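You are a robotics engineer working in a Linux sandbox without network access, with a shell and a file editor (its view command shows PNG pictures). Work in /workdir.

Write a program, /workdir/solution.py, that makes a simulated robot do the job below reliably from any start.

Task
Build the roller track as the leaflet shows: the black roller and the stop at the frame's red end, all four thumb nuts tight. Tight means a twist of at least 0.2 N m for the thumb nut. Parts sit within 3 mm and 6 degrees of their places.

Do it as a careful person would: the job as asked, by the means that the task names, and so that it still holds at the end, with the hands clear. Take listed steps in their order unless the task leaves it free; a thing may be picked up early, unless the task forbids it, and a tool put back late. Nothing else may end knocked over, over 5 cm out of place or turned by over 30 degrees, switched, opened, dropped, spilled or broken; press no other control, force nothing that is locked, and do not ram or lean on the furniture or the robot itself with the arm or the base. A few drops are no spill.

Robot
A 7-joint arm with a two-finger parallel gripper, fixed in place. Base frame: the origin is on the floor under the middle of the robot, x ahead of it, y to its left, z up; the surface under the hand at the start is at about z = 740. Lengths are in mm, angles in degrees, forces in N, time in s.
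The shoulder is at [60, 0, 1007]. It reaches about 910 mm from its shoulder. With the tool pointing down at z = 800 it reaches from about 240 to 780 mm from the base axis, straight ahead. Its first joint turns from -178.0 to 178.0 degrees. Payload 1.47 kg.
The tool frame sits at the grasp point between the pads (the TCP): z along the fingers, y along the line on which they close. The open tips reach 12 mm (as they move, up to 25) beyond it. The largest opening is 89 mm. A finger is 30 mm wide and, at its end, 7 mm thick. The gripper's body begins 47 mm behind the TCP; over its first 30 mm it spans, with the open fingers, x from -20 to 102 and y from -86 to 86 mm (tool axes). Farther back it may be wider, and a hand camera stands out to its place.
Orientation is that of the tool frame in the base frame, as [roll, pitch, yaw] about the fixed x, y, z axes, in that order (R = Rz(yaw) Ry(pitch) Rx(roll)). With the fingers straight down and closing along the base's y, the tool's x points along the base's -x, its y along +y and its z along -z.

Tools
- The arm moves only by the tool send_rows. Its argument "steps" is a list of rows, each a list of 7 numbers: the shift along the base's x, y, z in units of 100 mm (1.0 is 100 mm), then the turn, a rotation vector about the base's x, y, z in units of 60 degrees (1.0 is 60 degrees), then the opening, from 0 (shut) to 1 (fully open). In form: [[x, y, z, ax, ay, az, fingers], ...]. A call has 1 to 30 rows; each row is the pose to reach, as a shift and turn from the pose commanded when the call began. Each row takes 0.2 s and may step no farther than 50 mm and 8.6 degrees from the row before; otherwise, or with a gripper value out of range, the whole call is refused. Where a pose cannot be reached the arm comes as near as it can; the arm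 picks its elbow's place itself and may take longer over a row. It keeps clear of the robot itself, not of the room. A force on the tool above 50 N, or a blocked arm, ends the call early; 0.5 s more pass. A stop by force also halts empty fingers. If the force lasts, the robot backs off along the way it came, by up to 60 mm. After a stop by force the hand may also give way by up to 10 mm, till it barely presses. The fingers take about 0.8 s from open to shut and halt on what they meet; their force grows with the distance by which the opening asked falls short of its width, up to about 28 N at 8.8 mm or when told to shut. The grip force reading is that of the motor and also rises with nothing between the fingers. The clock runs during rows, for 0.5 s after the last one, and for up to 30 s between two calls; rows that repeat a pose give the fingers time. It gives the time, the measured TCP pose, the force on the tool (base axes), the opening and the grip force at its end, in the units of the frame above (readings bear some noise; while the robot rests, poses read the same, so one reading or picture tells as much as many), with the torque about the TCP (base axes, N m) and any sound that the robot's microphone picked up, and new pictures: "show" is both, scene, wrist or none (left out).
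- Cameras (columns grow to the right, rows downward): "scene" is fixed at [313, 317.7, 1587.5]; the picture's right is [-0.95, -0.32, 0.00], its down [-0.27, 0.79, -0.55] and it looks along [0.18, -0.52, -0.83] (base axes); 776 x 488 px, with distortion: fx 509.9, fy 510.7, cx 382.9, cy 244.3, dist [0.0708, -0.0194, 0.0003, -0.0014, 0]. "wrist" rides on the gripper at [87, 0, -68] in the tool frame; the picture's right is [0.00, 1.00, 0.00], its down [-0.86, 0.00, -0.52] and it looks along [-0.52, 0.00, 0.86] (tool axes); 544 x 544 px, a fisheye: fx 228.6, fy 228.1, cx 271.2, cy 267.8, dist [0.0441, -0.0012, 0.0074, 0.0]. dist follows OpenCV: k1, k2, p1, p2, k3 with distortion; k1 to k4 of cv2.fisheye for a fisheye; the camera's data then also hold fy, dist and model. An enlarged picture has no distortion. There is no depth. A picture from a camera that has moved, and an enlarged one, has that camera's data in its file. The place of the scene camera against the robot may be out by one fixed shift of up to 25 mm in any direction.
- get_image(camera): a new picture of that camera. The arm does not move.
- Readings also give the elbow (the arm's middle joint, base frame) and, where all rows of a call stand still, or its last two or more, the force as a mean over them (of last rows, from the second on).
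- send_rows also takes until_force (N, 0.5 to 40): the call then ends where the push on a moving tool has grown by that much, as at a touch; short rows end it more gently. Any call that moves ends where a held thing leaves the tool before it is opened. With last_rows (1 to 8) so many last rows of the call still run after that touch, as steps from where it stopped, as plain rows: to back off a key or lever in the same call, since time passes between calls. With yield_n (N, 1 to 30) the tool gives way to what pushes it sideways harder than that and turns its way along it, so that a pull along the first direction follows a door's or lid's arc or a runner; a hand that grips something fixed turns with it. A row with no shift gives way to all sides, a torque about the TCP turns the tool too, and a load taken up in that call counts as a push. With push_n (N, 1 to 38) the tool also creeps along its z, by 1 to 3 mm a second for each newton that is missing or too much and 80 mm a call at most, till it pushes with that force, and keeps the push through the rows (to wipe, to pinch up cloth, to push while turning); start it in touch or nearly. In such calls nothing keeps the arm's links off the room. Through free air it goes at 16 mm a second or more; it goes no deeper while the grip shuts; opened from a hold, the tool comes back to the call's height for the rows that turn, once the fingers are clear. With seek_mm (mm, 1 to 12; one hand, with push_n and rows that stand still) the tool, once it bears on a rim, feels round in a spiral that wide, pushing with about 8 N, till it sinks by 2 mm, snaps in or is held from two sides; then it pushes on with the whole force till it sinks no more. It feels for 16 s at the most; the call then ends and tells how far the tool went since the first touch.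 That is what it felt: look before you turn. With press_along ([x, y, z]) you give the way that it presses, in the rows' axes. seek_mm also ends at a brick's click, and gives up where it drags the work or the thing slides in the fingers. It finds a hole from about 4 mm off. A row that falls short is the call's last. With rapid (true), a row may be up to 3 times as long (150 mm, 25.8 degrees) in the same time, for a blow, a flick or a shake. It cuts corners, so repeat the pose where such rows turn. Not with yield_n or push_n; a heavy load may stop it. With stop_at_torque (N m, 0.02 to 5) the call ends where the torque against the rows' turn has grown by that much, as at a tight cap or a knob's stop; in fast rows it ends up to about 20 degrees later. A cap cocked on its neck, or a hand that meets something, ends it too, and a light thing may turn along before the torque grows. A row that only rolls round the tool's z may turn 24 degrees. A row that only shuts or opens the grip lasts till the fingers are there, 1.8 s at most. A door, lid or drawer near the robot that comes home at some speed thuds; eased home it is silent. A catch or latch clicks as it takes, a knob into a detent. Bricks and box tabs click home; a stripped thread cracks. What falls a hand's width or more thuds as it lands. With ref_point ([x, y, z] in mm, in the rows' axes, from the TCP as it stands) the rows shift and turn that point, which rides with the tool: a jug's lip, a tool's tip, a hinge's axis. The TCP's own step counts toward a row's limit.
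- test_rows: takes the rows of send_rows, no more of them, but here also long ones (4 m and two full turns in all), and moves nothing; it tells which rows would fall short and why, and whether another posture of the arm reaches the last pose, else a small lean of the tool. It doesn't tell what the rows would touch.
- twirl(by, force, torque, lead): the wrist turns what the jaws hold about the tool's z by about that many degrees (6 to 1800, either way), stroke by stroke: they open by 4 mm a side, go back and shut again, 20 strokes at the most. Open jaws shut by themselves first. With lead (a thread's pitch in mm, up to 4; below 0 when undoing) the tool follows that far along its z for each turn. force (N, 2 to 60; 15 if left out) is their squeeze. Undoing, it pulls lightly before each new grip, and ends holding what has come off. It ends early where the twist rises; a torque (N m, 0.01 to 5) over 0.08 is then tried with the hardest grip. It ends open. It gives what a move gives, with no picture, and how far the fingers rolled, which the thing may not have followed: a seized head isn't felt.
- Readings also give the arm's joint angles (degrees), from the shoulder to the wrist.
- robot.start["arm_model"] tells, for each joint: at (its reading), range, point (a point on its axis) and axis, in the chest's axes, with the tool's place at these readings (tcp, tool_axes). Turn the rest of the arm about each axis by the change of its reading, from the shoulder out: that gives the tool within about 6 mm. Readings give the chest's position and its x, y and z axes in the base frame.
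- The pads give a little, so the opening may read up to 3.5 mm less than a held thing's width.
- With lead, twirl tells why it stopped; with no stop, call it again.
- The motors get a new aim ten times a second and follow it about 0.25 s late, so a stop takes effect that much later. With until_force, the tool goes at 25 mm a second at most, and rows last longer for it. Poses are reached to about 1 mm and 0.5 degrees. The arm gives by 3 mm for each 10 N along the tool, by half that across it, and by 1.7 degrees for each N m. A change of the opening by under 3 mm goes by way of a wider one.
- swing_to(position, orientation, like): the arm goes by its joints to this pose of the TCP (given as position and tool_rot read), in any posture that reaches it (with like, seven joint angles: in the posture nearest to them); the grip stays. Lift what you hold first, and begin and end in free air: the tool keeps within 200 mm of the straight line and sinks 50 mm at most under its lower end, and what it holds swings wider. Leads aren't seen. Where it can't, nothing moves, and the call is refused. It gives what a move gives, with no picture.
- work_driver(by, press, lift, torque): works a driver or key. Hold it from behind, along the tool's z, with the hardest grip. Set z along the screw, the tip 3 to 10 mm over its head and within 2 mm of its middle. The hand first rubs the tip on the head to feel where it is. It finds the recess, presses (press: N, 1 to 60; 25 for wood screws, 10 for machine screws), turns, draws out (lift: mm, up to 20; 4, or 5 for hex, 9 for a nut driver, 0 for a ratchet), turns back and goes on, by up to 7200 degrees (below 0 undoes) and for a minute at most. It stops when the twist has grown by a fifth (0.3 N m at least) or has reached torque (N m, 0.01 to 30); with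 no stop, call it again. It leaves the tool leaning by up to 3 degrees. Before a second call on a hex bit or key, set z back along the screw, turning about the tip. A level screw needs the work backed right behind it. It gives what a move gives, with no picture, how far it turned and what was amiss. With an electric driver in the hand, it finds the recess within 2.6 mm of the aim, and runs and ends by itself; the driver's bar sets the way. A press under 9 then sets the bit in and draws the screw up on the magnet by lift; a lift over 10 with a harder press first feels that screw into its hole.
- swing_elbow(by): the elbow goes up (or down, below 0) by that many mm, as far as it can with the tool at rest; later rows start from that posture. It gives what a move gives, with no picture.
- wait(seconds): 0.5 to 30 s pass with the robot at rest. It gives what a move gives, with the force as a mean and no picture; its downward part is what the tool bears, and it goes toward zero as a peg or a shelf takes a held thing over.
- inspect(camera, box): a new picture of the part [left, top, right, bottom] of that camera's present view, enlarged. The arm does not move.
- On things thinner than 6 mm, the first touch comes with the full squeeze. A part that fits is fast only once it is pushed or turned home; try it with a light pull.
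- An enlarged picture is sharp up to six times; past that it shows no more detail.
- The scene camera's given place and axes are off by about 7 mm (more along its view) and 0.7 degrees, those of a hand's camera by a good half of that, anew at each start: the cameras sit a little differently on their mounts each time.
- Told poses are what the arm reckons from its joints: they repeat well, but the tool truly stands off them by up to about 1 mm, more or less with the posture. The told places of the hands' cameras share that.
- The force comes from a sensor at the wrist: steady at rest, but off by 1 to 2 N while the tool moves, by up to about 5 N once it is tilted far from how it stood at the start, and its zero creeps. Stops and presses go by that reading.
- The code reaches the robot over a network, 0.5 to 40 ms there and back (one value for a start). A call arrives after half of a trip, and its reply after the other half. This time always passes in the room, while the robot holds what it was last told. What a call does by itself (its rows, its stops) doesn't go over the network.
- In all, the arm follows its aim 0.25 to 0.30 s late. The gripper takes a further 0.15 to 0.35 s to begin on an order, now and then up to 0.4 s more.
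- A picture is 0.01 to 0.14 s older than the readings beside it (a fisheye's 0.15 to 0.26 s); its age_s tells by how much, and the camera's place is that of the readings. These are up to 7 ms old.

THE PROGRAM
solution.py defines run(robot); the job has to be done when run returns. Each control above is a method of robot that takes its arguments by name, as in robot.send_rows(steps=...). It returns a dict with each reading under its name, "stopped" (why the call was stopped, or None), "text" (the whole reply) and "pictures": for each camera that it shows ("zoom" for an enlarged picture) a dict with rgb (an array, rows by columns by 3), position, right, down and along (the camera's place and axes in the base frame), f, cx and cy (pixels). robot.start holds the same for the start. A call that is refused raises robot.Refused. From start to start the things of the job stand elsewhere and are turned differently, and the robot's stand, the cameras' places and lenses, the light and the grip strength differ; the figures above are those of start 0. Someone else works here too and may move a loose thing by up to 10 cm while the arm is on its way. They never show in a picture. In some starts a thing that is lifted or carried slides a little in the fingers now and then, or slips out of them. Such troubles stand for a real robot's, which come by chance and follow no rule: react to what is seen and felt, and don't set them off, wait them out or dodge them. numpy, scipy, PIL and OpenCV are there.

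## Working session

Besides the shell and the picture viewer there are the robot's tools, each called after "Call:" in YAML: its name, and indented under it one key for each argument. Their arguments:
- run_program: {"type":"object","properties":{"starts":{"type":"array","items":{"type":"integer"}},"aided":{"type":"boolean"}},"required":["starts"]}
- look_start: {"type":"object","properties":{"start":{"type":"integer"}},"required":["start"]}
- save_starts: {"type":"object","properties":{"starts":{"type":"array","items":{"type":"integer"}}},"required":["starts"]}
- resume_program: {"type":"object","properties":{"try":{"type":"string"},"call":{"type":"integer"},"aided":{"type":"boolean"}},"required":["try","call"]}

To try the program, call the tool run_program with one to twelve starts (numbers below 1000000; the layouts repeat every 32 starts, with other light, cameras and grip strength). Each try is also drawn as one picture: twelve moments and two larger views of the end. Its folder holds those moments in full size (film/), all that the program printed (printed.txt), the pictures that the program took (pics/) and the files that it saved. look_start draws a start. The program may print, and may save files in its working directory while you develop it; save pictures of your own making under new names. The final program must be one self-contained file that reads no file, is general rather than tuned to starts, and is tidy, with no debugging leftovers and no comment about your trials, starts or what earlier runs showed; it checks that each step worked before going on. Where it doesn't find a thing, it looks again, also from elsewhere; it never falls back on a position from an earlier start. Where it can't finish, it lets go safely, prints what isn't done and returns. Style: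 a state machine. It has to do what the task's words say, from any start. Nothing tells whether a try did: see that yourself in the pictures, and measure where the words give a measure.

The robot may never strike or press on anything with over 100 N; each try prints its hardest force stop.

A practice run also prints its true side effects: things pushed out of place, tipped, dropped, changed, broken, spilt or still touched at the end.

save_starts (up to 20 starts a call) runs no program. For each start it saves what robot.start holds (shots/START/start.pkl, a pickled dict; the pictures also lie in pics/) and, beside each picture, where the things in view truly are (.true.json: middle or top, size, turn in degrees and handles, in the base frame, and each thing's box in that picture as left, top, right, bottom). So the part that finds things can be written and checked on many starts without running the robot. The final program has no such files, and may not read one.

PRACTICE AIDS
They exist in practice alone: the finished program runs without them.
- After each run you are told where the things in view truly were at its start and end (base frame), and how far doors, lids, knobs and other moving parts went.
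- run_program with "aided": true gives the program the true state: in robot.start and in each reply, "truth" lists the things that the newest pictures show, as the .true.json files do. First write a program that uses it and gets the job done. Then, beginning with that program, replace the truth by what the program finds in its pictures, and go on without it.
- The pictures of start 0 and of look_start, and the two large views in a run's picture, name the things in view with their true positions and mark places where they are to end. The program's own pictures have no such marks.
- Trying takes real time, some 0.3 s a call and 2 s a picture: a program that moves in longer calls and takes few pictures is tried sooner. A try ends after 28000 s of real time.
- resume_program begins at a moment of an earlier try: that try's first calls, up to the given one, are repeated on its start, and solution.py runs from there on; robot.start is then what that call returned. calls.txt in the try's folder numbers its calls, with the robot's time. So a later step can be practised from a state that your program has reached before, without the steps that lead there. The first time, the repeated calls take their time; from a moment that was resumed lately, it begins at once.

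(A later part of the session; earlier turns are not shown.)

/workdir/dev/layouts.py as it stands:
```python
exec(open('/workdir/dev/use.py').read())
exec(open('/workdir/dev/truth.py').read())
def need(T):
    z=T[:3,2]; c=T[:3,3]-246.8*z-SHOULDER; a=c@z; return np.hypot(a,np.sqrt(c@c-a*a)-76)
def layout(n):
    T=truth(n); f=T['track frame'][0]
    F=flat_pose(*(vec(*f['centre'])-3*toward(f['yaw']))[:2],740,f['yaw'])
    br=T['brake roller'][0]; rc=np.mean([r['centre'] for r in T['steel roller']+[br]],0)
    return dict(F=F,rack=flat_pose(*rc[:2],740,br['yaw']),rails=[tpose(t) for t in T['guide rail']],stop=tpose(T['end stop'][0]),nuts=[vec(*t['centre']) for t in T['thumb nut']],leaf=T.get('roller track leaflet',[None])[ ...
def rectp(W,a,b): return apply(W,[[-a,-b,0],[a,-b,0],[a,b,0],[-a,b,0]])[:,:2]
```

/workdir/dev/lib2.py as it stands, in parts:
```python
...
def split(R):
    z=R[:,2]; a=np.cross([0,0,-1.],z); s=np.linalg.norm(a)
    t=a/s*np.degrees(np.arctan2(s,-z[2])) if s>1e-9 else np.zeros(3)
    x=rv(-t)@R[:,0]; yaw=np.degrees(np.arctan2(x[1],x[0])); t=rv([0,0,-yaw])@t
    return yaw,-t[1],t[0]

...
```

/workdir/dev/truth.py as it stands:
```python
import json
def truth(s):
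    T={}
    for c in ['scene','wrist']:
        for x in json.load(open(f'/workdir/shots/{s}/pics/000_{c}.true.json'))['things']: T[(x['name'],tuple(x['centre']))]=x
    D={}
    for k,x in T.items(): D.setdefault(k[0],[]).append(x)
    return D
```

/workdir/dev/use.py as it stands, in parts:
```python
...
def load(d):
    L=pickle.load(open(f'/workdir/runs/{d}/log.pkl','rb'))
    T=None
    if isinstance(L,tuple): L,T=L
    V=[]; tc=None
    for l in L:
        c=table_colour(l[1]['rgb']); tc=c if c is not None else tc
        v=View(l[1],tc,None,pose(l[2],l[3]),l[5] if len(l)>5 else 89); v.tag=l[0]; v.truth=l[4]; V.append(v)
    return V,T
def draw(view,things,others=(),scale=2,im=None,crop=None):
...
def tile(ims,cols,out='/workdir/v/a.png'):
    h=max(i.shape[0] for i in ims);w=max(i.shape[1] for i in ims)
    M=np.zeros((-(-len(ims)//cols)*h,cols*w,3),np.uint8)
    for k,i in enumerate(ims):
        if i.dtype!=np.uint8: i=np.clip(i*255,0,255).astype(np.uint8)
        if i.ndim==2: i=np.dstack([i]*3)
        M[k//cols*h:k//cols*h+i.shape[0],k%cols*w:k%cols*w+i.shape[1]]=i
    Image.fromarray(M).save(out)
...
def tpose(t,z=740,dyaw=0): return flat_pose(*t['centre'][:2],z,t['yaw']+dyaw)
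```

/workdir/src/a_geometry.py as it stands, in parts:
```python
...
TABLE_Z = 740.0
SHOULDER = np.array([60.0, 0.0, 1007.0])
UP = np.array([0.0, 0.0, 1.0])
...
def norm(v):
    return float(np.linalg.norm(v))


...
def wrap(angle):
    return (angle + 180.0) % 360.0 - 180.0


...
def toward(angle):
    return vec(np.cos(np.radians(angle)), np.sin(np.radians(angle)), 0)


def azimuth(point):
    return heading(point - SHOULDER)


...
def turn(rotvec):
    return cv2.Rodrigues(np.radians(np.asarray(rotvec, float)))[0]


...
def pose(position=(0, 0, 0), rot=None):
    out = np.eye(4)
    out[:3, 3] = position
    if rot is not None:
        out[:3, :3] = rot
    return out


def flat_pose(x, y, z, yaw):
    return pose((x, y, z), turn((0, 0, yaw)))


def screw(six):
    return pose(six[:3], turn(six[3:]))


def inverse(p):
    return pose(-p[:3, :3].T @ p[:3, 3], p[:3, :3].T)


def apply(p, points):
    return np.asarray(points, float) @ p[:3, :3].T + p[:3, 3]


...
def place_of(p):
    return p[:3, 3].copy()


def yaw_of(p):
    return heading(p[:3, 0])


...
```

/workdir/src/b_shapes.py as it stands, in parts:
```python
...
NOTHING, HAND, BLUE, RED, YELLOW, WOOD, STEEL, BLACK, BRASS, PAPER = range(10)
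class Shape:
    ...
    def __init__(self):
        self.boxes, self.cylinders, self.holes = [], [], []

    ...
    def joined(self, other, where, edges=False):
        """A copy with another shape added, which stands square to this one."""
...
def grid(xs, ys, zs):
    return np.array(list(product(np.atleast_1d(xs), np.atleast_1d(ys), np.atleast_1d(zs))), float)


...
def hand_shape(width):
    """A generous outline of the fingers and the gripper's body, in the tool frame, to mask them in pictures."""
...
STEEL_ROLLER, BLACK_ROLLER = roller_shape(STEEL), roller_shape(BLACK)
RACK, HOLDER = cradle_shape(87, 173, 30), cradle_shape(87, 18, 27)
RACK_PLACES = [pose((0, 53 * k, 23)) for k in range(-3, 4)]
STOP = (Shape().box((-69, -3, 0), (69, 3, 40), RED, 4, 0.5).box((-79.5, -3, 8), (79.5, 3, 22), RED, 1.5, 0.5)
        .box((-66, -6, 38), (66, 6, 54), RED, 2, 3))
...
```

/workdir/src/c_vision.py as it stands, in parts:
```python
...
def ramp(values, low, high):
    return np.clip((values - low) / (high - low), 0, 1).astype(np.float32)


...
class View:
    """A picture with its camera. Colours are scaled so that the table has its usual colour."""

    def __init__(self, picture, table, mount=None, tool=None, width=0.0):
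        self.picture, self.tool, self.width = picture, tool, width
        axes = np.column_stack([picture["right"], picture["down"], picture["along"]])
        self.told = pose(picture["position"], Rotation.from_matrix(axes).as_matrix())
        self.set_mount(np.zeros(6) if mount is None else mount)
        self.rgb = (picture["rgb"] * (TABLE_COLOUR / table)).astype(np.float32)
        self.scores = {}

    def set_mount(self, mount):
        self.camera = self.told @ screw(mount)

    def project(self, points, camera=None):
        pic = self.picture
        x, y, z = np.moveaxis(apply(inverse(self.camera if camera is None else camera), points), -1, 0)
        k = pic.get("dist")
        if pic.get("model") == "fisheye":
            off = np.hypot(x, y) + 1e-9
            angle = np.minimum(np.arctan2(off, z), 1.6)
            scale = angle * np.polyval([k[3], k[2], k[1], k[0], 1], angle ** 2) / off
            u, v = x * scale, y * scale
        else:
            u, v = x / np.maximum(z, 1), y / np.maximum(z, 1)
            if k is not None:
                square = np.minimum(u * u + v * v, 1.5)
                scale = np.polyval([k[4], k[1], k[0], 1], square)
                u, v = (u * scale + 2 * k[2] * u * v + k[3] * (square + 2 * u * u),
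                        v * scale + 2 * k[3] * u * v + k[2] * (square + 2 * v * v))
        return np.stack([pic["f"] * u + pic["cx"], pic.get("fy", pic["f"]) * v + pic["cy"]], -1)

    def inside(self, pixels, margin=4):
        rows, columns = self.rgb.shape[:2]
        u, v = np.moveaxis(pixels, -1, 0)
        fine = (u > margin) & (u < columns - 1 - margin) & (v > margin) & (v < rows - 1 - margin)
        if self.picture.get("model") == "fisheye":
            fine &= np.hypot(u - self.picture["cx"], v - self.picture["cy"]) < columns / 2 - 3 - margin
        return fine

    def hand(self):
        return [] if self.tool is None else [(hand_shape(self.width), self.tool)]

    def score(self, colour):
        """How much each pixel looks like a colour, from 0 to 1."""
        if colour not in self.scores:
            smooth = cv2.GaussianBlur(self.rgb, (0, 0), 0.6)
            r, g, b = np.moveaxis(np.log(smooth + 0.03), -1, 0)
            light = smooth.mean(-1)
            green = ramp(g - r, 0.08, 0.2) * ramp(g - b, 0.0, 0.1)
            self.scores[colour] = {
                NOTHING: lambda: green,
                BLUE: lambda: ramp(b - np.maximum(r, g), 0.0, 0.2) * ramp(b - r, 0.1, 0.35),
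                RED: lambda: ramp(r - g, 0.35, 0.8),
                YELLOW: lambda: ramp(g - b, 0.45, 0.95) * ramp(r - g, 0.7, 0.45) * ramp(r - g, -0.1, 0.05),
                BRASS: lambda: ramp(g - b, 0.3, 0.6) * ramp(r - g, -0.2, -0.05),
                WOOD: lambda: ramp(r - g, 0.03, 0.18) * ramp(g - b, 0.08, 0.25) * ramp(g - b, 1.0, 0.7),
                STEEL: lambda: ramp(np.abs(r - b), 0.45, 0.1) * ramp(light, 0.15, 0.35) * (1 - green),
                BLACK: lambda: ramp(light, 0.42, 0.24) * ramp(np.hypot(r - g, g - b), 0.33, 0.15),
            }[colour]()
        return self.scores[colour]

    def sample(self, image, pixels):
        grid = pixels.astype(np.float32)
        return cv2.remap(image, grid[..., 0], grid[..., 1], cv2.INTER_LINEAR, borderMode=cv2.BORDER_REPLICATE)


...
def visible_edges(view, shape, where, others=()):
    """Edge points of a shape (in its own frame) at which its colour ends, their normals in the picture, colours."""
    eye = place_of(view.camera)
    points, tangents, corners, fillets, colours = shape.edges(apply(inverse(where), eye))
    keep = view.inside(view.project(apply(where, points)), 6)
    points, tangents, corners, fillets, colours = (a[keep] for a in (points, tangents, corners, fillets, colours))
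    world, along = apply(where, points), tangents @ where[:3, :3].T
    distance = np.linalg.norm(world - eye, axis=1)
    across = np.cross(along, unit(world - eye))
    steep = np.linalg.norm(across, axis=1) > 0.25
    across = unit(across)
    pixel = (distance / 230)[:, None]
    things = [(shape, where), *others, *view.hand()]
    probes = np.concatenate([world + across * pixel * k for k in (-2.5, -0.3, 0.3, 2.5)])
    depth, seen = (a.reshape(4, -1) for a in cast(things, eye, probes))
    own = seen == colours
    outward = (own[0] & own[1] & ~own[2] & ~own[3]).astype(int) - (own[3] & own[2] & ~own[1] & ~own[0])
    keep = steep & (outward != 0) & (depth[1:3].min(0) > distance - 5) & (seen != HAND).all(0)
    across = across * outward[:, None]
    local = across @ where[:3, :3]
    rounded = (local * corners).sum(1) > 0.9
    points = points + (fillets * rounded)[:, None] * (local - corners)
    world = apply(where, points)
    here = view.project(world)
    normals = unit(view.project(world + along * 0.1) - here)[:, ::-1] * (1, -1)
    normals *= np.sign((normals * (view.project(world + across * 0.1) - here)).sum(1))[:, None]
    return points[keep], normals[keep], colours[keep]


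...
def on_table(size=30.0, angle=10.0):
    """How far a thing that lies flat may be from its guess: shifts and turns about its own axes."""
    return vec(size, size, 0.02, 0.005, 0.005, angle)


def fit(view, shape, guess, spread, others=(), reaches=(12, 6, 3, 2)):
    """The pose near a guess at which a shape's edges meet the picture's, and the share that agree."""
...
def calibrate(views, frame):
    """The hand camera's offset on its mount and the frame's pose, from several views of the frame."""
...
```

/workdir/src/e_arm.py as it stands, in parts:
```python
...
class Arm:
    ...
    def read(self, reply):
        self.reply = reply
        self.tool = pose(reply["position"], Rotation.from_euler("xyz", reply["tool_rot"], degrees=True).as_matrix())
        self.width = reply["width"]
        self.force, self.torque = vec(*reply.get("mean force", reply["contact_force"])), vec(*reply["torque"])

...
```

View /workdir/v/a.png

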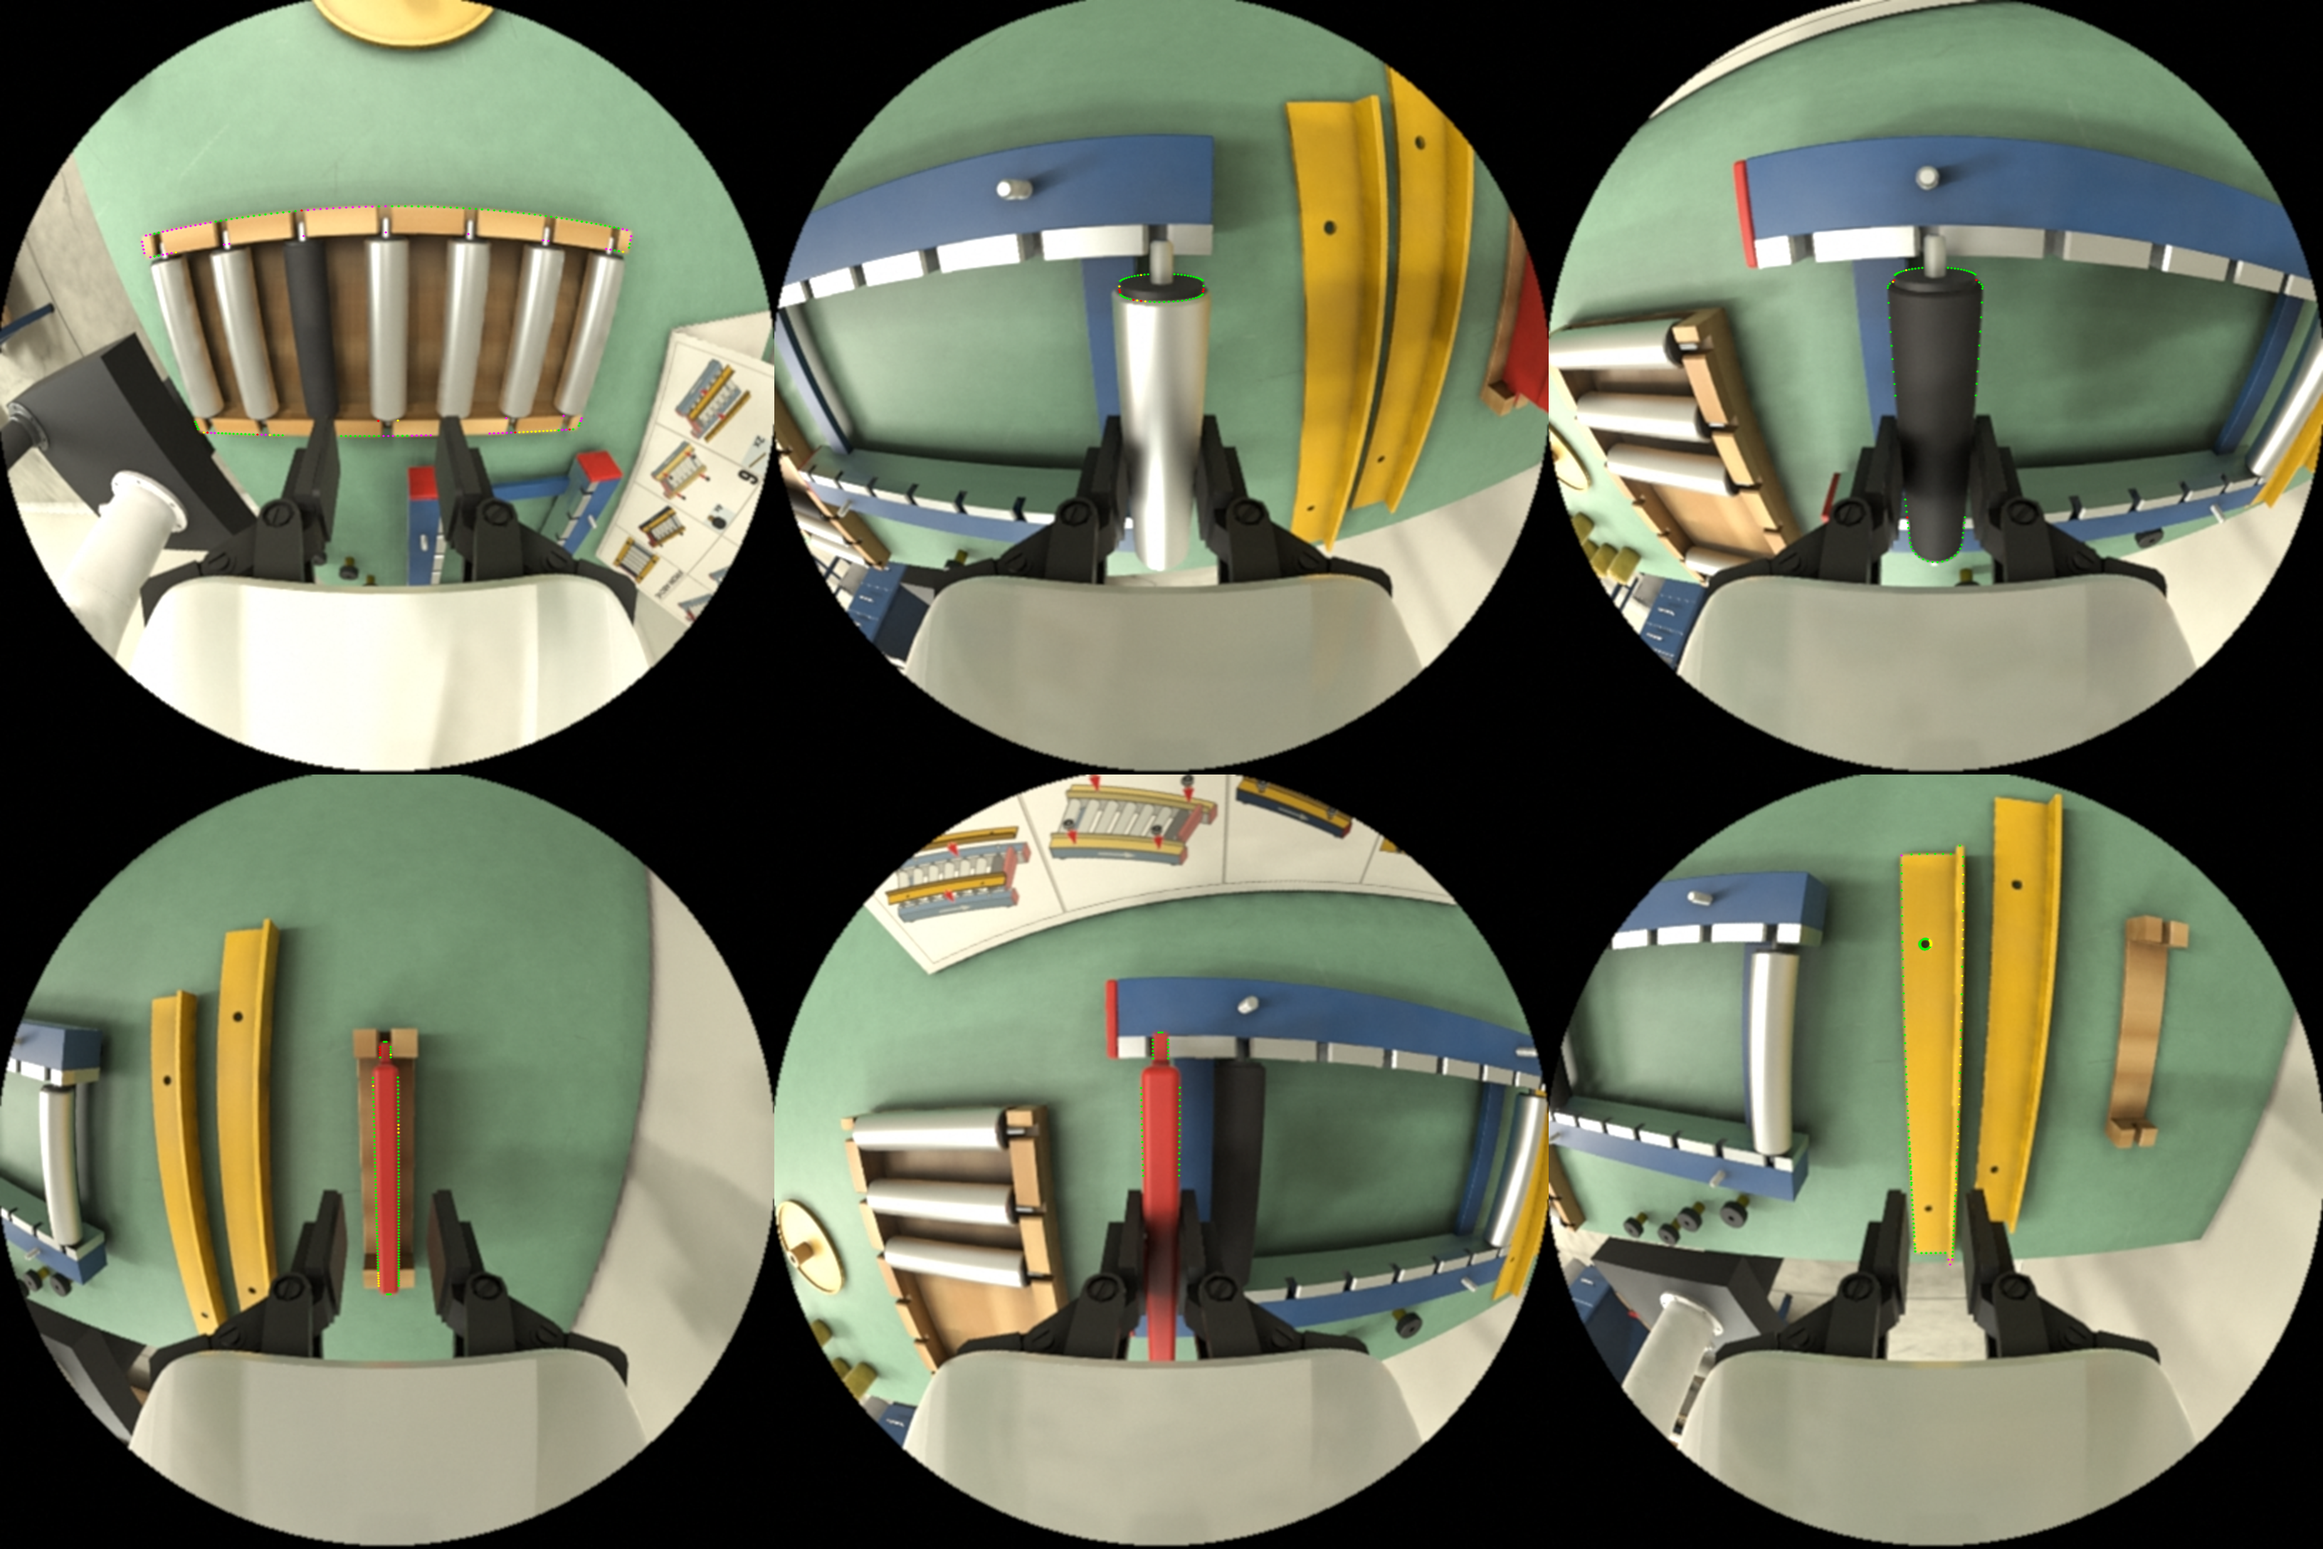

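```bash
cd /workdir; python3 - <<'E'
s=open('src/c_vision.py').read()
s=s.replace("""                WOOD: lambda: ramp(r - g, 0.03, 0.18) * ramp(g - b, 0.08, 0.25) * ramp(g - b, 1.0, 0.7),
""","""                WOOD: lambda: ramp(r - g, -0.15, 0.0) * ramp(r - b, 0.2, 0.45) * ramp(g - b, 1.1, 0.8)
                * ramp(r - g, 0.9, 0.6),
                PAPER: lambda: ramp(light, 0.35, 0.5) * ramp(np.hypot(r - g, g - b), 0.3, 0.2),
""")
s=s.replace("""            light = smooth.mean(-1)
""","""            light = smooth.mean(-1)
""")
s+='''

def search(view, marks, centre, span, yaws, cell=4.0):
    """Flat poses near a point at which marks inside a thing show its colour and marks round it don't; best first."""
    colour, inside, outside = marks
    points = np.concatenate([inside, outside])
    weights = np.r_[np.full(len(inside), 1 / len(inside)), np.full(len(outside), -1 / len(outside))]
    half, margin = int(span / cell), int(np.hypot(points[:, 0], points[:, 1]).max() / cell) + 1
    axis, size = cell * np.arange(-half - margin, half + margin + 1), 2 * half + 1
    maps = {}
    for z in np.unique(points[:, 2]):
        plane = np.dstack(np.broadcast_arrays(centre[0] + axis[:, None], centre[1] + axis, TABLE_Z + z))
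        pixels = view.project(plane)
        maps[z] = np.where(view.shows(pixels), view.sample(view.score(colour), pixels), np.float32(0.3))
    scores = np.zeros((len(yaws), size, size), np.float32)
    for score, yaw in zip(scores, yaws):
        cells = np.round(points @ turn((0, 0, yaw))[:2].T / cell).astype(int) + margin
        for (i, j), z, weight in zip(cells, points[:, 2], weights):
            score += np.float32(weight) * maps[z][i:i + size, j:j + size]
    best, found = scores.max(0), []
    while len(found) < 8 and best.max() > 0.3:
        i, j = np.unravel_index(np.argmax(best), best.shape)
        x, y = centre[0] + axis[margin + i], centre[1] + axis[margin + j]
        found.append((flat_pose(x, y, TABLE_Z, yaws[np.argmax(scores[:, i, j])]), float(best[i, j])))
        apart = int(24 / cell)
        best[max(i - apart, 0):i + apart + 1, max(j - apart, 0):j + apart + 1] = 0
    return found
'''
s=s.replace('''    def inside(self, pixels, margin=4):
        rows, columns = self.rgb.shape[:2]
        u, v = np.moveaxis(pixels, -1, 0)
        fine = (u > margin) & (u < columns - 1 - margin) & (v > margin) & (v < rows - 1 - margin)
        if self.picture.get("model") == "fisheye":
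            fine &= np.hypot(u - self.picture["cx"], v - self.picture["cy"]) < columns / 2 - 3 - margin
        return fine

    def hand(self):
        return [] if self.tool is None else [(hand_shape(self.width), self.tool)]
''','''    def shows(self, pixels):
        """Whether pixels lie within the lens's circle and clear of the hand."""
        if self.free is None:
            free = np.zeros(self.rgb.shape[:2], np.uint8)
            cv2.circle(free, (int(self.picture["cx"]), int(self.picture["cy"])), len(free) // 2 - 9, 1, -1)
            for low, high, *_ in hand_shape(self.width).boxes:
                outline = self.project(apply(self.tool, grid(*np.linspace(low, high, 5).T)))
                cv2.fillConvexPoly(free, cv2.convexHull(np.round(outline).astype(np.int32)), 0)
            free[:4], free[-4:], free[:, :4], free[:, -4:] = 0, 0, 0, 0
            self.free = free.astype(np.float32)
        return self.sample(self.free, pixels) > 0.9
''')
s=s.replace('''    def __init__(self, picture, table, mount=None, tool=None, width=0.0):''','''    def __init__(self, picture, table, mount, tool, width):''')
s=s.replace('''        self.set_mount(np.zeros(6) if mount is None else mount)
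''','''        self.set_mount(mount)
''')
s=s.replace('''        self.camera = self.told @ screw(mount)
''','''        self.camera, self.free = self.told @ screw(mount), None
''')
a=s.index('    def project(self'); b=s.index('    def shows(')
s=s[:a]+'''    def project(self, points, camera=None):
        pic = self.picture
        x, y, z = np.moveaxis(apply(inverse(self.camera if camera is None else camera), points), -1, 0)
        off = np.hypot(x, y) + 1e-9
        angle = np.minimum(np.arctan2(off, z), 1.6)
        scale = angle * np.polyval([*pic["dist"][::-1], 1], angle ** 2) / off
        return np.stack([pic["f"] * x * scale + pic["cx"], pic["fy"] * y * scale + pic["cy"]], -1)

'''+s[b:]
s=s.replace('''        grid = pixels.astype(np.float32)
        return cv2.remap(image, grid[..., 0], grid[..., 1], cv2.INTER_LINEAR, borderMode=cv2.BORDER_REPLICATE)
''','''        spots = np.atleast_3d(pixels[None] if pixels.ndim == 2 else pixels).astype(np.float32)
        values = cv2.remap(image, spots[..., 0], spots[..., 1], cv2.INTER_LINEAR, borderMode=cv2.BORDER_REPLICATE)
        return values[0] if pixels.ndim == 2 else values
''')
s=s.replace('''    keep = view.inside(view.project(apply(where, points)), 6)
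''','''    keep = view.shows(view.project(apply(where, points)))
    if not keep.any():
        return points[keep], np.zeros((0, 2)), colours[keep]
''')
s=s.replace('''    things = [(shape, where), *others, *view.hand()]
''','''    things = [(shape, where), *others]
''')
s=s.replace(''' & (depth[1:3].min(0) > distance - 5) & (seen != HAND).all(0)
''',''' & (depth[1:3].min(0) > distance - 5)
    keep &= view.shows(view.project(probes)).reshape(4, -1).all(0)
''')
open('src/c_vision.py','w').write(s)
s=open('dev/use.py').read()
s=s.replace("v=View(l[1],tc,None,","v=View(l[1],tc,np.zeros(6),")
open('dev/use.py','w').write(s)
E
cat >> src/b_shapes.py <<'E'


# Marks for a coarse search: a colour, points on a thing that show it and points round it that don't.
def bar_marks(colour, length, ys, zs, aside, beyond):
    along = np.linspace(-length, length, 11)
    return colour, grid(along, ys, zs), np.concatenate([grid(along[::2], aside, zs), grid((-beyond, beyond), ys, zs)])


def ring(size, z):
    return np.array([size * toward(angle) + z * UP for angle in range(0, 360, 30)])


FRAME_MARKS = bar_marks(BLUE, 165, (-104, -88, 88, 104), 50, (-135, -40, 40, 135), 190)
RAIL_MARKS = bar_marks(YELLOW, 166, (-13, 0, 13), 6, (-30, 30), 182)
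STOP_MARKS = bar_marks(RED, 62, (-3, 3), 55, (-22, 22), 88)
RACK_MARKS = (WOOD, grid((-79, 79), np.r_[-168, 53 * np.arange(-2.5, 3), 168], 30),
              np.concatenate([grid((-104, 104), (-150, -50, 50, 150), 30), grid((-79, -79, 79, 79), (-186, 186), 30)]))
NUT_MARKS = BLACK, np.concatenate([ring(4, 28), ring(9, 28)]), ring(23, 28)
LEAFLET_MARKS = (PAPER, np.concatenate([grid(np.linspace(-200, 200, 11), z / 2, z) for z in (10, 50)]),
                 np.concatenate([grid(np.linspace(-200, 200, 9), -6, 0), grid((-222, 222), (0, 5, 10), 10),
                                 grid((-222, 222), (20, 25), 50)]))
E
cat > /tmp/a.py <<'E'
exec(open('/workdir/dev/layouts.py').read())
for d in ['008_start7','008_start15','007_start11','007_start13','007_start20','007_start23']:
    V,T=load(d); n=int(d.split('start')[1]); L=layout(n); v=V[0]
    c=place_of(L['F']); print(d)
    lf=L['leaf']; LF=None
    if lf:
        LF=tpose(lf); 
        if LF[:3,1]@(c-SHOULDER)<0: LF=LF@flat_pose(0,0,0,180)
        LF=LF@pose((0,-96.5,0))
    for name,marks,truths,yaws,cell in (('frame',FRAME_MARKS,[L['F']],np.arange(0,180,3),4),('rack',RACK_MARKS,[L['rack']@flat_pose(0,0,0,90)],np.arange(0,180,3),4),('rail',RAIL_MARKS,L['rails'],np.arange(0,180,3),4),('stop',STOP_MARKS,[L['stop']@flat_pose(0,0,0,90)],np.arange(0,180,5),4),('nut',NUT_MARKS,[pose(p) for p in L['nuts']],[0],3),('leaf',LEAFLET_MARKS,[LF],np.arange(-150,-30,3)+azimuth(c),4)):
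        t=time.time(); f=search(v,marks,c,600,yaws,cell); t=time.time()-t
        o=''
        for w,s in f[:6]:
            g=min(truths,key=lambda g:norm((place_of(g)-place_of(w))[:2])) if truths[0] is not None else w
            o+=' %.2f(%.0f,%.0f)'%(s,norm((place_of(g)-place_of(w))[:2]),wrap(2*(yaw_of(w)-yaw_of(g)))/2)
        print('  ',name,'%.1fs'%t,o)
E
python3 /tmp/a.py
```

```text
008_start7
   frame 0.2s  0.95(0,0) 0.70(28,0) 0.69(29,0) 0.69(57,0) 0.68(61,0) 0.55(102,3)
   rack 0.1s  0.55(22,2) 0.53(55,2) 0.46(97,2) 0.43(684,14) 0.43(636,14) 0.43(608,-58)
   rail 0.1s  0.81(9,1) 0.77(16,0) 0.67(15,0) 0.60(31,1) 0.56(59,1) 0.54(42,0)
   stop 0.1s  0.65(36,1) 0.60(8,6) 0.47(44,6) 0.43(44,26) 0.39(46,31) 0.33(74,31)
   nut 0.0s  0.93(3,0) 0.92(4,0) 0.92(5,0) 0.90(3,0) 0.80(533,0) 0.74(437,0)
   leaf 0.1s  0.93(0,0) 0.69(0,0) 0.65(0,0) 0.65(0,0) 0.65(0,0) 0.64(0,0)
008_start15
   frame 0.1s  0.98(4,1) 0.70(62,1) 0.70(37,1) 0.63(76,1) 0.59(102,-2) 0.54(119,1)
   rack 0.1s  0.69(15,0) 0.54(64,0) 0.51(47,-3) 0.50(612,3) 0.48(117,3) 0.47(607,3)
   rail 0.1s  0.98(5,0) 0.96(6,0) 0.73(40,0) 0.68(41,0) 0.67(36,0) 0.64(34,0)
   stop 0.1s  0.65(5,4) 0.63(35,-1) 0.50(37,19) 0.47(28,-26) 0.36(45,29) 0.35(56,-36)
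   nut 0.0s  0.95(5,0) 0.94(5,0) 0.93(4,0) 0.89(7,0) 0.83(464,0) 0.70(368,0)
   leaf 0.1s  0.86(0,0) 0.68(0,0) 0.63(0,0) 0.63(0,0) 0.62(0,0) 0.61(0,0)
007_start11
   frame 0.1s  0.95(4,1) 0.74(24,1) 0.72(32,1) 0.70(64,1) 0.66(56,1) 0.56(104,1)
   rack 0.1s  0.55(24,-0) 0.50(25,-0) 0.43(47,-3) 0.41(44,-3) 0.41(170,-3) 0.39(802,6)
   rail 0.1s  0.94(4,-1) 0.90(9,-1) 0.74(30,2) 0.73(34,2) 0.66(28,-4) 0.66(30,-1)
   stop 0.0s  0.64(23,0) 0.49(8,-5) 0.48(27,25) 0.46(41,25) 0.39(59,-25) 0.34(70,25)
   nut 0.0s  0.94(8,0) 0.92(9,0) 0.91(6,0) 0.84(130,0) 0.83(7,0) 0.79(453,0)
   leaf 0.1s  0.85(0,0) 0.76(0,0) 0.69(0,0) 0.68(0,0) 0.67(0,0) 0.64(0,0)
007_start13
   frame 0.1s  0.89(8,1) 0.70(36,1) 0.70(20,-2) 0.67(56,1) 0.67(68,1) 0.55(104,1)
   rack 0.1s  0.56(25,2) 0.44(52,-7) 0.43(181,-1) 0.42(70,2) 0.41(556,-1) 0.40(32,-1)
   rail 0.1s  0.95(5,-1) 0.89(6,0) 0.73(30,-1) 0.72(31,-1) 0.69(24,0) 0.69(32,0)
   stop 0.0s  0.67(27,-4) 0.63(2,1) 0.48(32,-19) 0.46(37,21) 0.34(57,-29) 0.33(60,-29)
   nut 0.0s  0.94(4,0) 0.94(7,0) 0.94(6,0) 0.92(484,0) 0.89(12,0) 0.70(127,0)
   leaf 0.1s  0.85(0,0) 0.71(0,0) 0.68(0,0) 0.66(0,0) 0.64(0,0) 0.61(0,0)
007_start20
   frame 0.1s  0.98(0,0) 0.69(60,0) 0.69(62,0) 0.56(100,0) 0.54(105,0) 0.50(191,0)
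   rack 0.1s  0.75(15,0) 0.57(54,3) 0.52(50,-3) 0.51(630,3) 0.50(676,3) 0.49(102,3)
   rail 0.1s  0.91(3,0) 0.88(4,-1) 0.62(34,0) 0.61(39,0) 0.59(39,-1) 0.55(61,-1)
   stop 0.1s  0.67(31,5) 0.59(12,5) 0.51(23,5) 0.42(54,30) 0.41(44,-30) 0.36(51,30)
   nut 0.0s  0.87(5,0) 0.87(4,0) 0.86(5,0) 0.85(464,0) 0.83(5,0) 0.82(196,0)
   leaf 0.1s  0.80(0,0) 0.67(0,0) 0.66(0,0) 0.65(0,0) 0.64(0,0) 0.61(0,0)
007_start23
   frame 0.1s  0.98(4,-1) 0.70(62,-1) 0.67(62,-1) 0.56(102,2) 0.55(102,-1) 0.51(30,5)
   rack 0.1s  0.52(17,-1) 0.49(622,35) 0.47(629,20) 0.44(46,-4) 0.42(608,32) 0.41(113,2)
   rail 0.1s  0.97(2,-1) 0.96(2,0) 0.70(38,-1) 0.68(38,0) 0.67(35,-1) 0.64(35,0)
   stop 0.0s  0.70(24,7) 0.58(15,2) 0.49(49,-3) 0.43(49,27) 0.39(81,27) 0.38(41,-28)
   nut 0.0s  0.92(1,0) 0.91(1,0) 0.90(3,0) 0.88(2,0) 0.84(442,0) 0.72(395,0)
   leaf 0.1s  0.84(0,0) 0.65(0,0) 0.65(0,0) 0.64(0,0) 0.63(0,0) 0.63(0,0)
```

```bash
cd /workdir; cat > /tmp/a.py <<'E'
exec(open('/workdir/dev/layouts.py').read())
ims=[]
for d in ['008_start7','008_start15','007_start11','007_start13','007_start20','007_start23']:
    V,T=load(d); n=int(d.split('start')[1]); L=layout(n)
    cal=[v for v in V if v.tag in('cal','survey') and v.picture.get('model')=='fisheye']
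    m,F,q=calibrate(cal,L['F']); print(d,m,place_of(F)-place_of(L['F']),yaw_of(F)-yaw_of(L['F']),q)
    R=L['rack']@flat_pose(0,0,0,90); S=L['stop']@flat_pose(0,0,0,90)
    full=RACK
    for k,p in enumerate(RACK_PLACES): full=full.joined(STEEL_ROLLER,p)
    st=HOLDER.joined(STOP,pose((0,0,7)),True)
    for i,v in enumerate(V):
        if v.picture.get('model')!='fisheye': continue
        v.set_mount(m)
        for name,tags,shape,marks,tr in (('rack',('survey','rack','rack near'),full,RACK_MARKS,R),('stop',('survey','stop'),st,STOP_MARKS,S)):
            if v.tag not in tags: continue
            o=''; best=None
            for w,s in search(v,marks,place_of(tr),130,np.arange(0,180,3))[:3]:
                w,q=fit(v,shape,w,on_table(),(),(20,12,6,3,2)); e=inverse(tr)@w
                o+='  %.2f q%.2f (%.1f %.1f %.1f)'%(s,q,*place_of(e)[:2],wrap(2*yaw_of(e))/2)
                if best is None or q>best[0]: best=q,w
            print('  ',i,v.tag,name,o)
            if name=='rack' and v.tag!='survey' and len(ims)<12 and i in (4,5,17,26): ims.append(draw(v,[(shape,best[1])],scale=1.5))
tile(ims,4)
E
python3 /tmp/a.py
```

```text
008_start7 [ 0.75  1.51 -7.11 -0.   -0.11  0.55] [-0.73 -0.88  0.  ] -0.14587035501176615 0.7623066104078763
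   0 survey rack   0.55 q0.74 (-0.0 -0.6 -0.2)  0.53 q0.54 (-0.4 -53.2 -0.0)  0.45 q0.46 (-0.4 -97.9 0.1)
   0 survey stop   0.66 q0.93 (-3.5 -0.9 -0.1)  0.62 q0.93 (-3.5 -0.9 -0.1)  0.48 q0.93 (-3.5 -0.9 -0.1)
   15 rack rack   0.91 q0.77 (-0.5 -0.3 -0.0)  0.63 q0.63 (-0.6 -17.7 -0.1)  0.60 q0.77 (-0.5 -0.3 -0.0)
   17 rack rack   0.66 q0.68 (-0.9 0.4 0.1)  0.49 q0.05 (-47.6 22.9 -18.6)  0.48 q0.38 (-0.9 72.8 -0.0)
   24 rack rack   0.96 q0.85 (-1.1 -0.1 0.0)  0.62 q0.85 (-1.1 -0.1 0.0)  0.60 q0.78 (-1.1 -17.8 0.0)
   26 rack rack   0.74 q0.68 (-1.2 -8.4 -0.0)  0.52 q0.52 (-1.3 18.1 -0.0)  0.51 q0.60 (-1.4 -19.0 -0.0)
   33 stop stop   0.98 q0.96 (-0.6 -0.3 -0.0)  0.71 q0.83 (-7.3 -0.2 -0.0)  0.58 q0.66 (31.8 -0.2 0.0)
   35 stop stop   0.86 q0.97 (-1.1 -1.0 -0.2)  0.68 q0.97 (-1.1 -1.0 -0.2)  0.55 q0.70 (18.8 -1.1 -0.2)
008_start15 [-3.19  1.95  0.46 -0.16  0.2  -0.26] [-0.4   0.94  0.  ] 0.10298208081985649 0.8228492136910268
   0 survey rack   0.68 q0.79 (-0.4 4.0 0.2)  0.54 q0.55 (-0.0 -92.0 0.3)  0.54 q0.74 (-0.5 17.2 0.3)
   0 survey stop   0.65 q0.92 (4.3 -0.5 0.8)  0.53 q0.92 (4.3 -0.5 0.8)  0.51 q0.92 (4.2 -0.5 0.8)
   15 rack rack   0.96 q0.86 (-0.5 0.9 0.3)  0.63 q0.75 (-0.4 -17.1 0.3)  0.63 q0.79 (-0.6 18.7 0.3)
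   17 rack rack   0.79 q0.86 (-0.4 -0.3 0.4)  0.54 q0.79 (-0.2 -18.8 0.4)  0.53 q0.77 (-0.5 19.8 0.4)
   24 rack rack   1.00 q0.85 (0.3 0.6 0.4)  0.63 q0.77 (0.5 -17.5 0.4)  0.61 q0.74 (0.2 19.8 0.4)
   26 rack rack   0.73 q0.88 (0.4 0.2 0.4)  0.53 q0.75 (0.2 19.6 0.4)  0.50 q0.47 (86.3 -49.9 -89.6)
   33 stop stop   0.99 q0.94 (1.6 2.0 0.7)  0.64 q0.55 (42.2 2.5 0.5)  0.58 q0.61 (-24.9 1.8 0.7)
   35 stop stop   0.93 q0.92 (0.5 0.3 0.6)  0.62 q0.66 (18.0 0.6 0.7)  0.54 q0.92 (0.5 0.3 0.6)
007_start11 [-0.9  -1.17 -6.52 -0.49 -0.16 -0.68] [-1.3   0.08  0.  ] 0.5348049542394633 0.803680981595092
   0 survey rack   0.62 q0.77 (-1.0 4.5 0.2)  0.43 q0.70 (-0.9 -22.2 0.1)  0.42 q0.77 (-1.0 4.5 0.1)
   0 survey stop   0.65 q0.93 (3.0 -1.3 0.7)  0.63 q0.93 (3.0 -1.3 0.7)  0.50 q0.93 (3.0 -1.3 0.7)
   4 rack rack   0.90 q0.74 (-0.6 2.5 0.6)  0.67 q0.74 (-0.6 2.5 0.6)  0.62 q0.57 (-0.7 21.3 0.6)
   5 rack near rack   0.69 q0.77 (1.4 0.4 0.7)  0.56 q0.52 (1.2 20.6 0.7)  0.55 q0.61 (2.2 -69.0 0.7)
   8 stop stop   1.00 q0.90 (0.8 1.0 0.4)  0.79 q0.90 (0.8 1.0 0.4)  0.75 q0.90 (0.8 1.0 0.4)
007_start13 [-5.8   2.14 -9.29 -0.32 -0.02 -0.76] [-1.19 -0.09  0.  ] 0.843052706645314 0.8087056128293242
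   0 survey rack   0.56 q0.82 (-0.1 5.1 0.5)  0.44 q0.60 (0.3 -48.7 0.5)  0.38 q0.83 (-0.1 5.1 0.5)
   0 survey stop   0.65 q0.96 (4.5 -1.0 1.1)  0.64 q0.97 (4.5 -1.0 1.1)  0.45 q0.96 (4.5 -1.0 1.1)
   4 rack rack   0.96 q0.87 (0.4 2.3 0.8)  0.66 q0.87 (0.4 2.3 0.8)  0.59 q0.77 (0.7 -17.5 0.8)
   5 rack near rack   0.67 q0.76 (1.6 0.5 0.9)  0.58 q0.56 (2.1 -32.0 0.9)  0.55 q0.60 (1.2 21.1 0.9)
   8 stop stop   1.00 q0.94 (2.9 1.7 1.0)  0.72 q0.94 (2.9 1.7 1.0)  0.71 q0.59 (-17.3 1.4 1.0)
007_start20 [ 0.32  0.   -1.3  -0.09  0.24 -0.39] [-0.7   0.77  0.  ] 0.6871485992310866 0.8006681514476615
   0 survey rack   0.75 q0.38 (3.7 2.7 2.4)  0.58 q0.41 (4.8 -1.1 2.8)  0.53 q0.33 (3.4 29.7 3.0)
   0 survey stop   0.68 q0.93 (3.5 -2.8 1.1)  0.59 q0.93 (3.5 -2.8 1.1)  0.51 q0.93 (3.5 -2.8 1.1)
   4 rack rack   0.96 q0.87 (-0.1 0.6 0.0)  0.72 q0.80 (-0.1 -16.9 0.0)  0.70 q0.77 (-0.1 20.2 0.0)
   5 rack near rack   0.73 q0.88 (1.2 -0.2 0.1)  0.61 q0.74 (1.1 19.6 0.1)  0.59 q0.76 (1.2 -32.4 0.1)
   8 stop stop   1.00 q0.95 (0.6 0.1 0.9)  0.70 q0.95 (0.6 0.1 0.9)  0.65 q0.62 (-14.7 -0.1 1.0)
007_start23 [-2.09  0.71 -3.79  0.46  0.14 -0.24] [0.05 1.57 0.  ] -0.01714302205702012 0.8008973639932697
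   0 survey rack   0.44 q0.84 (-1.3 2.9 0.1)  0.41 q0.35 (-1.0 -155.4 0.0)  0.41 q0.53 (-1.2 -55.8 0.1)
   0 survey stop   0.69 q0.95 (2.2 -1.0 0.6)  0.60 q0.95 (2.2 -1.0 0.6)  0.50 q0.95 (2.2 -1.0 0.6)
   4 rack rack   0.96 q0.88 (0.4 0.2 0.0)  0.66 q0.80 (0.4 -18.4 0.0)  0.62 q0.75 (0.4 19.6 0.0)
   5 rack near rack   0.73 q0.88 (1.2 -0.4 0.1)  0.57 q0.67 (1.2 -34.0 0.2)  0.56 q0.88 (1.2 -0.4 0.1)
   8 stop stop   1.00 q0.95 (2.6 0.2 0.5)  0.70 q0.95 (2.6 0.2 0.5)  0.70 q0.95 (2.6 0.2 0.5)
```

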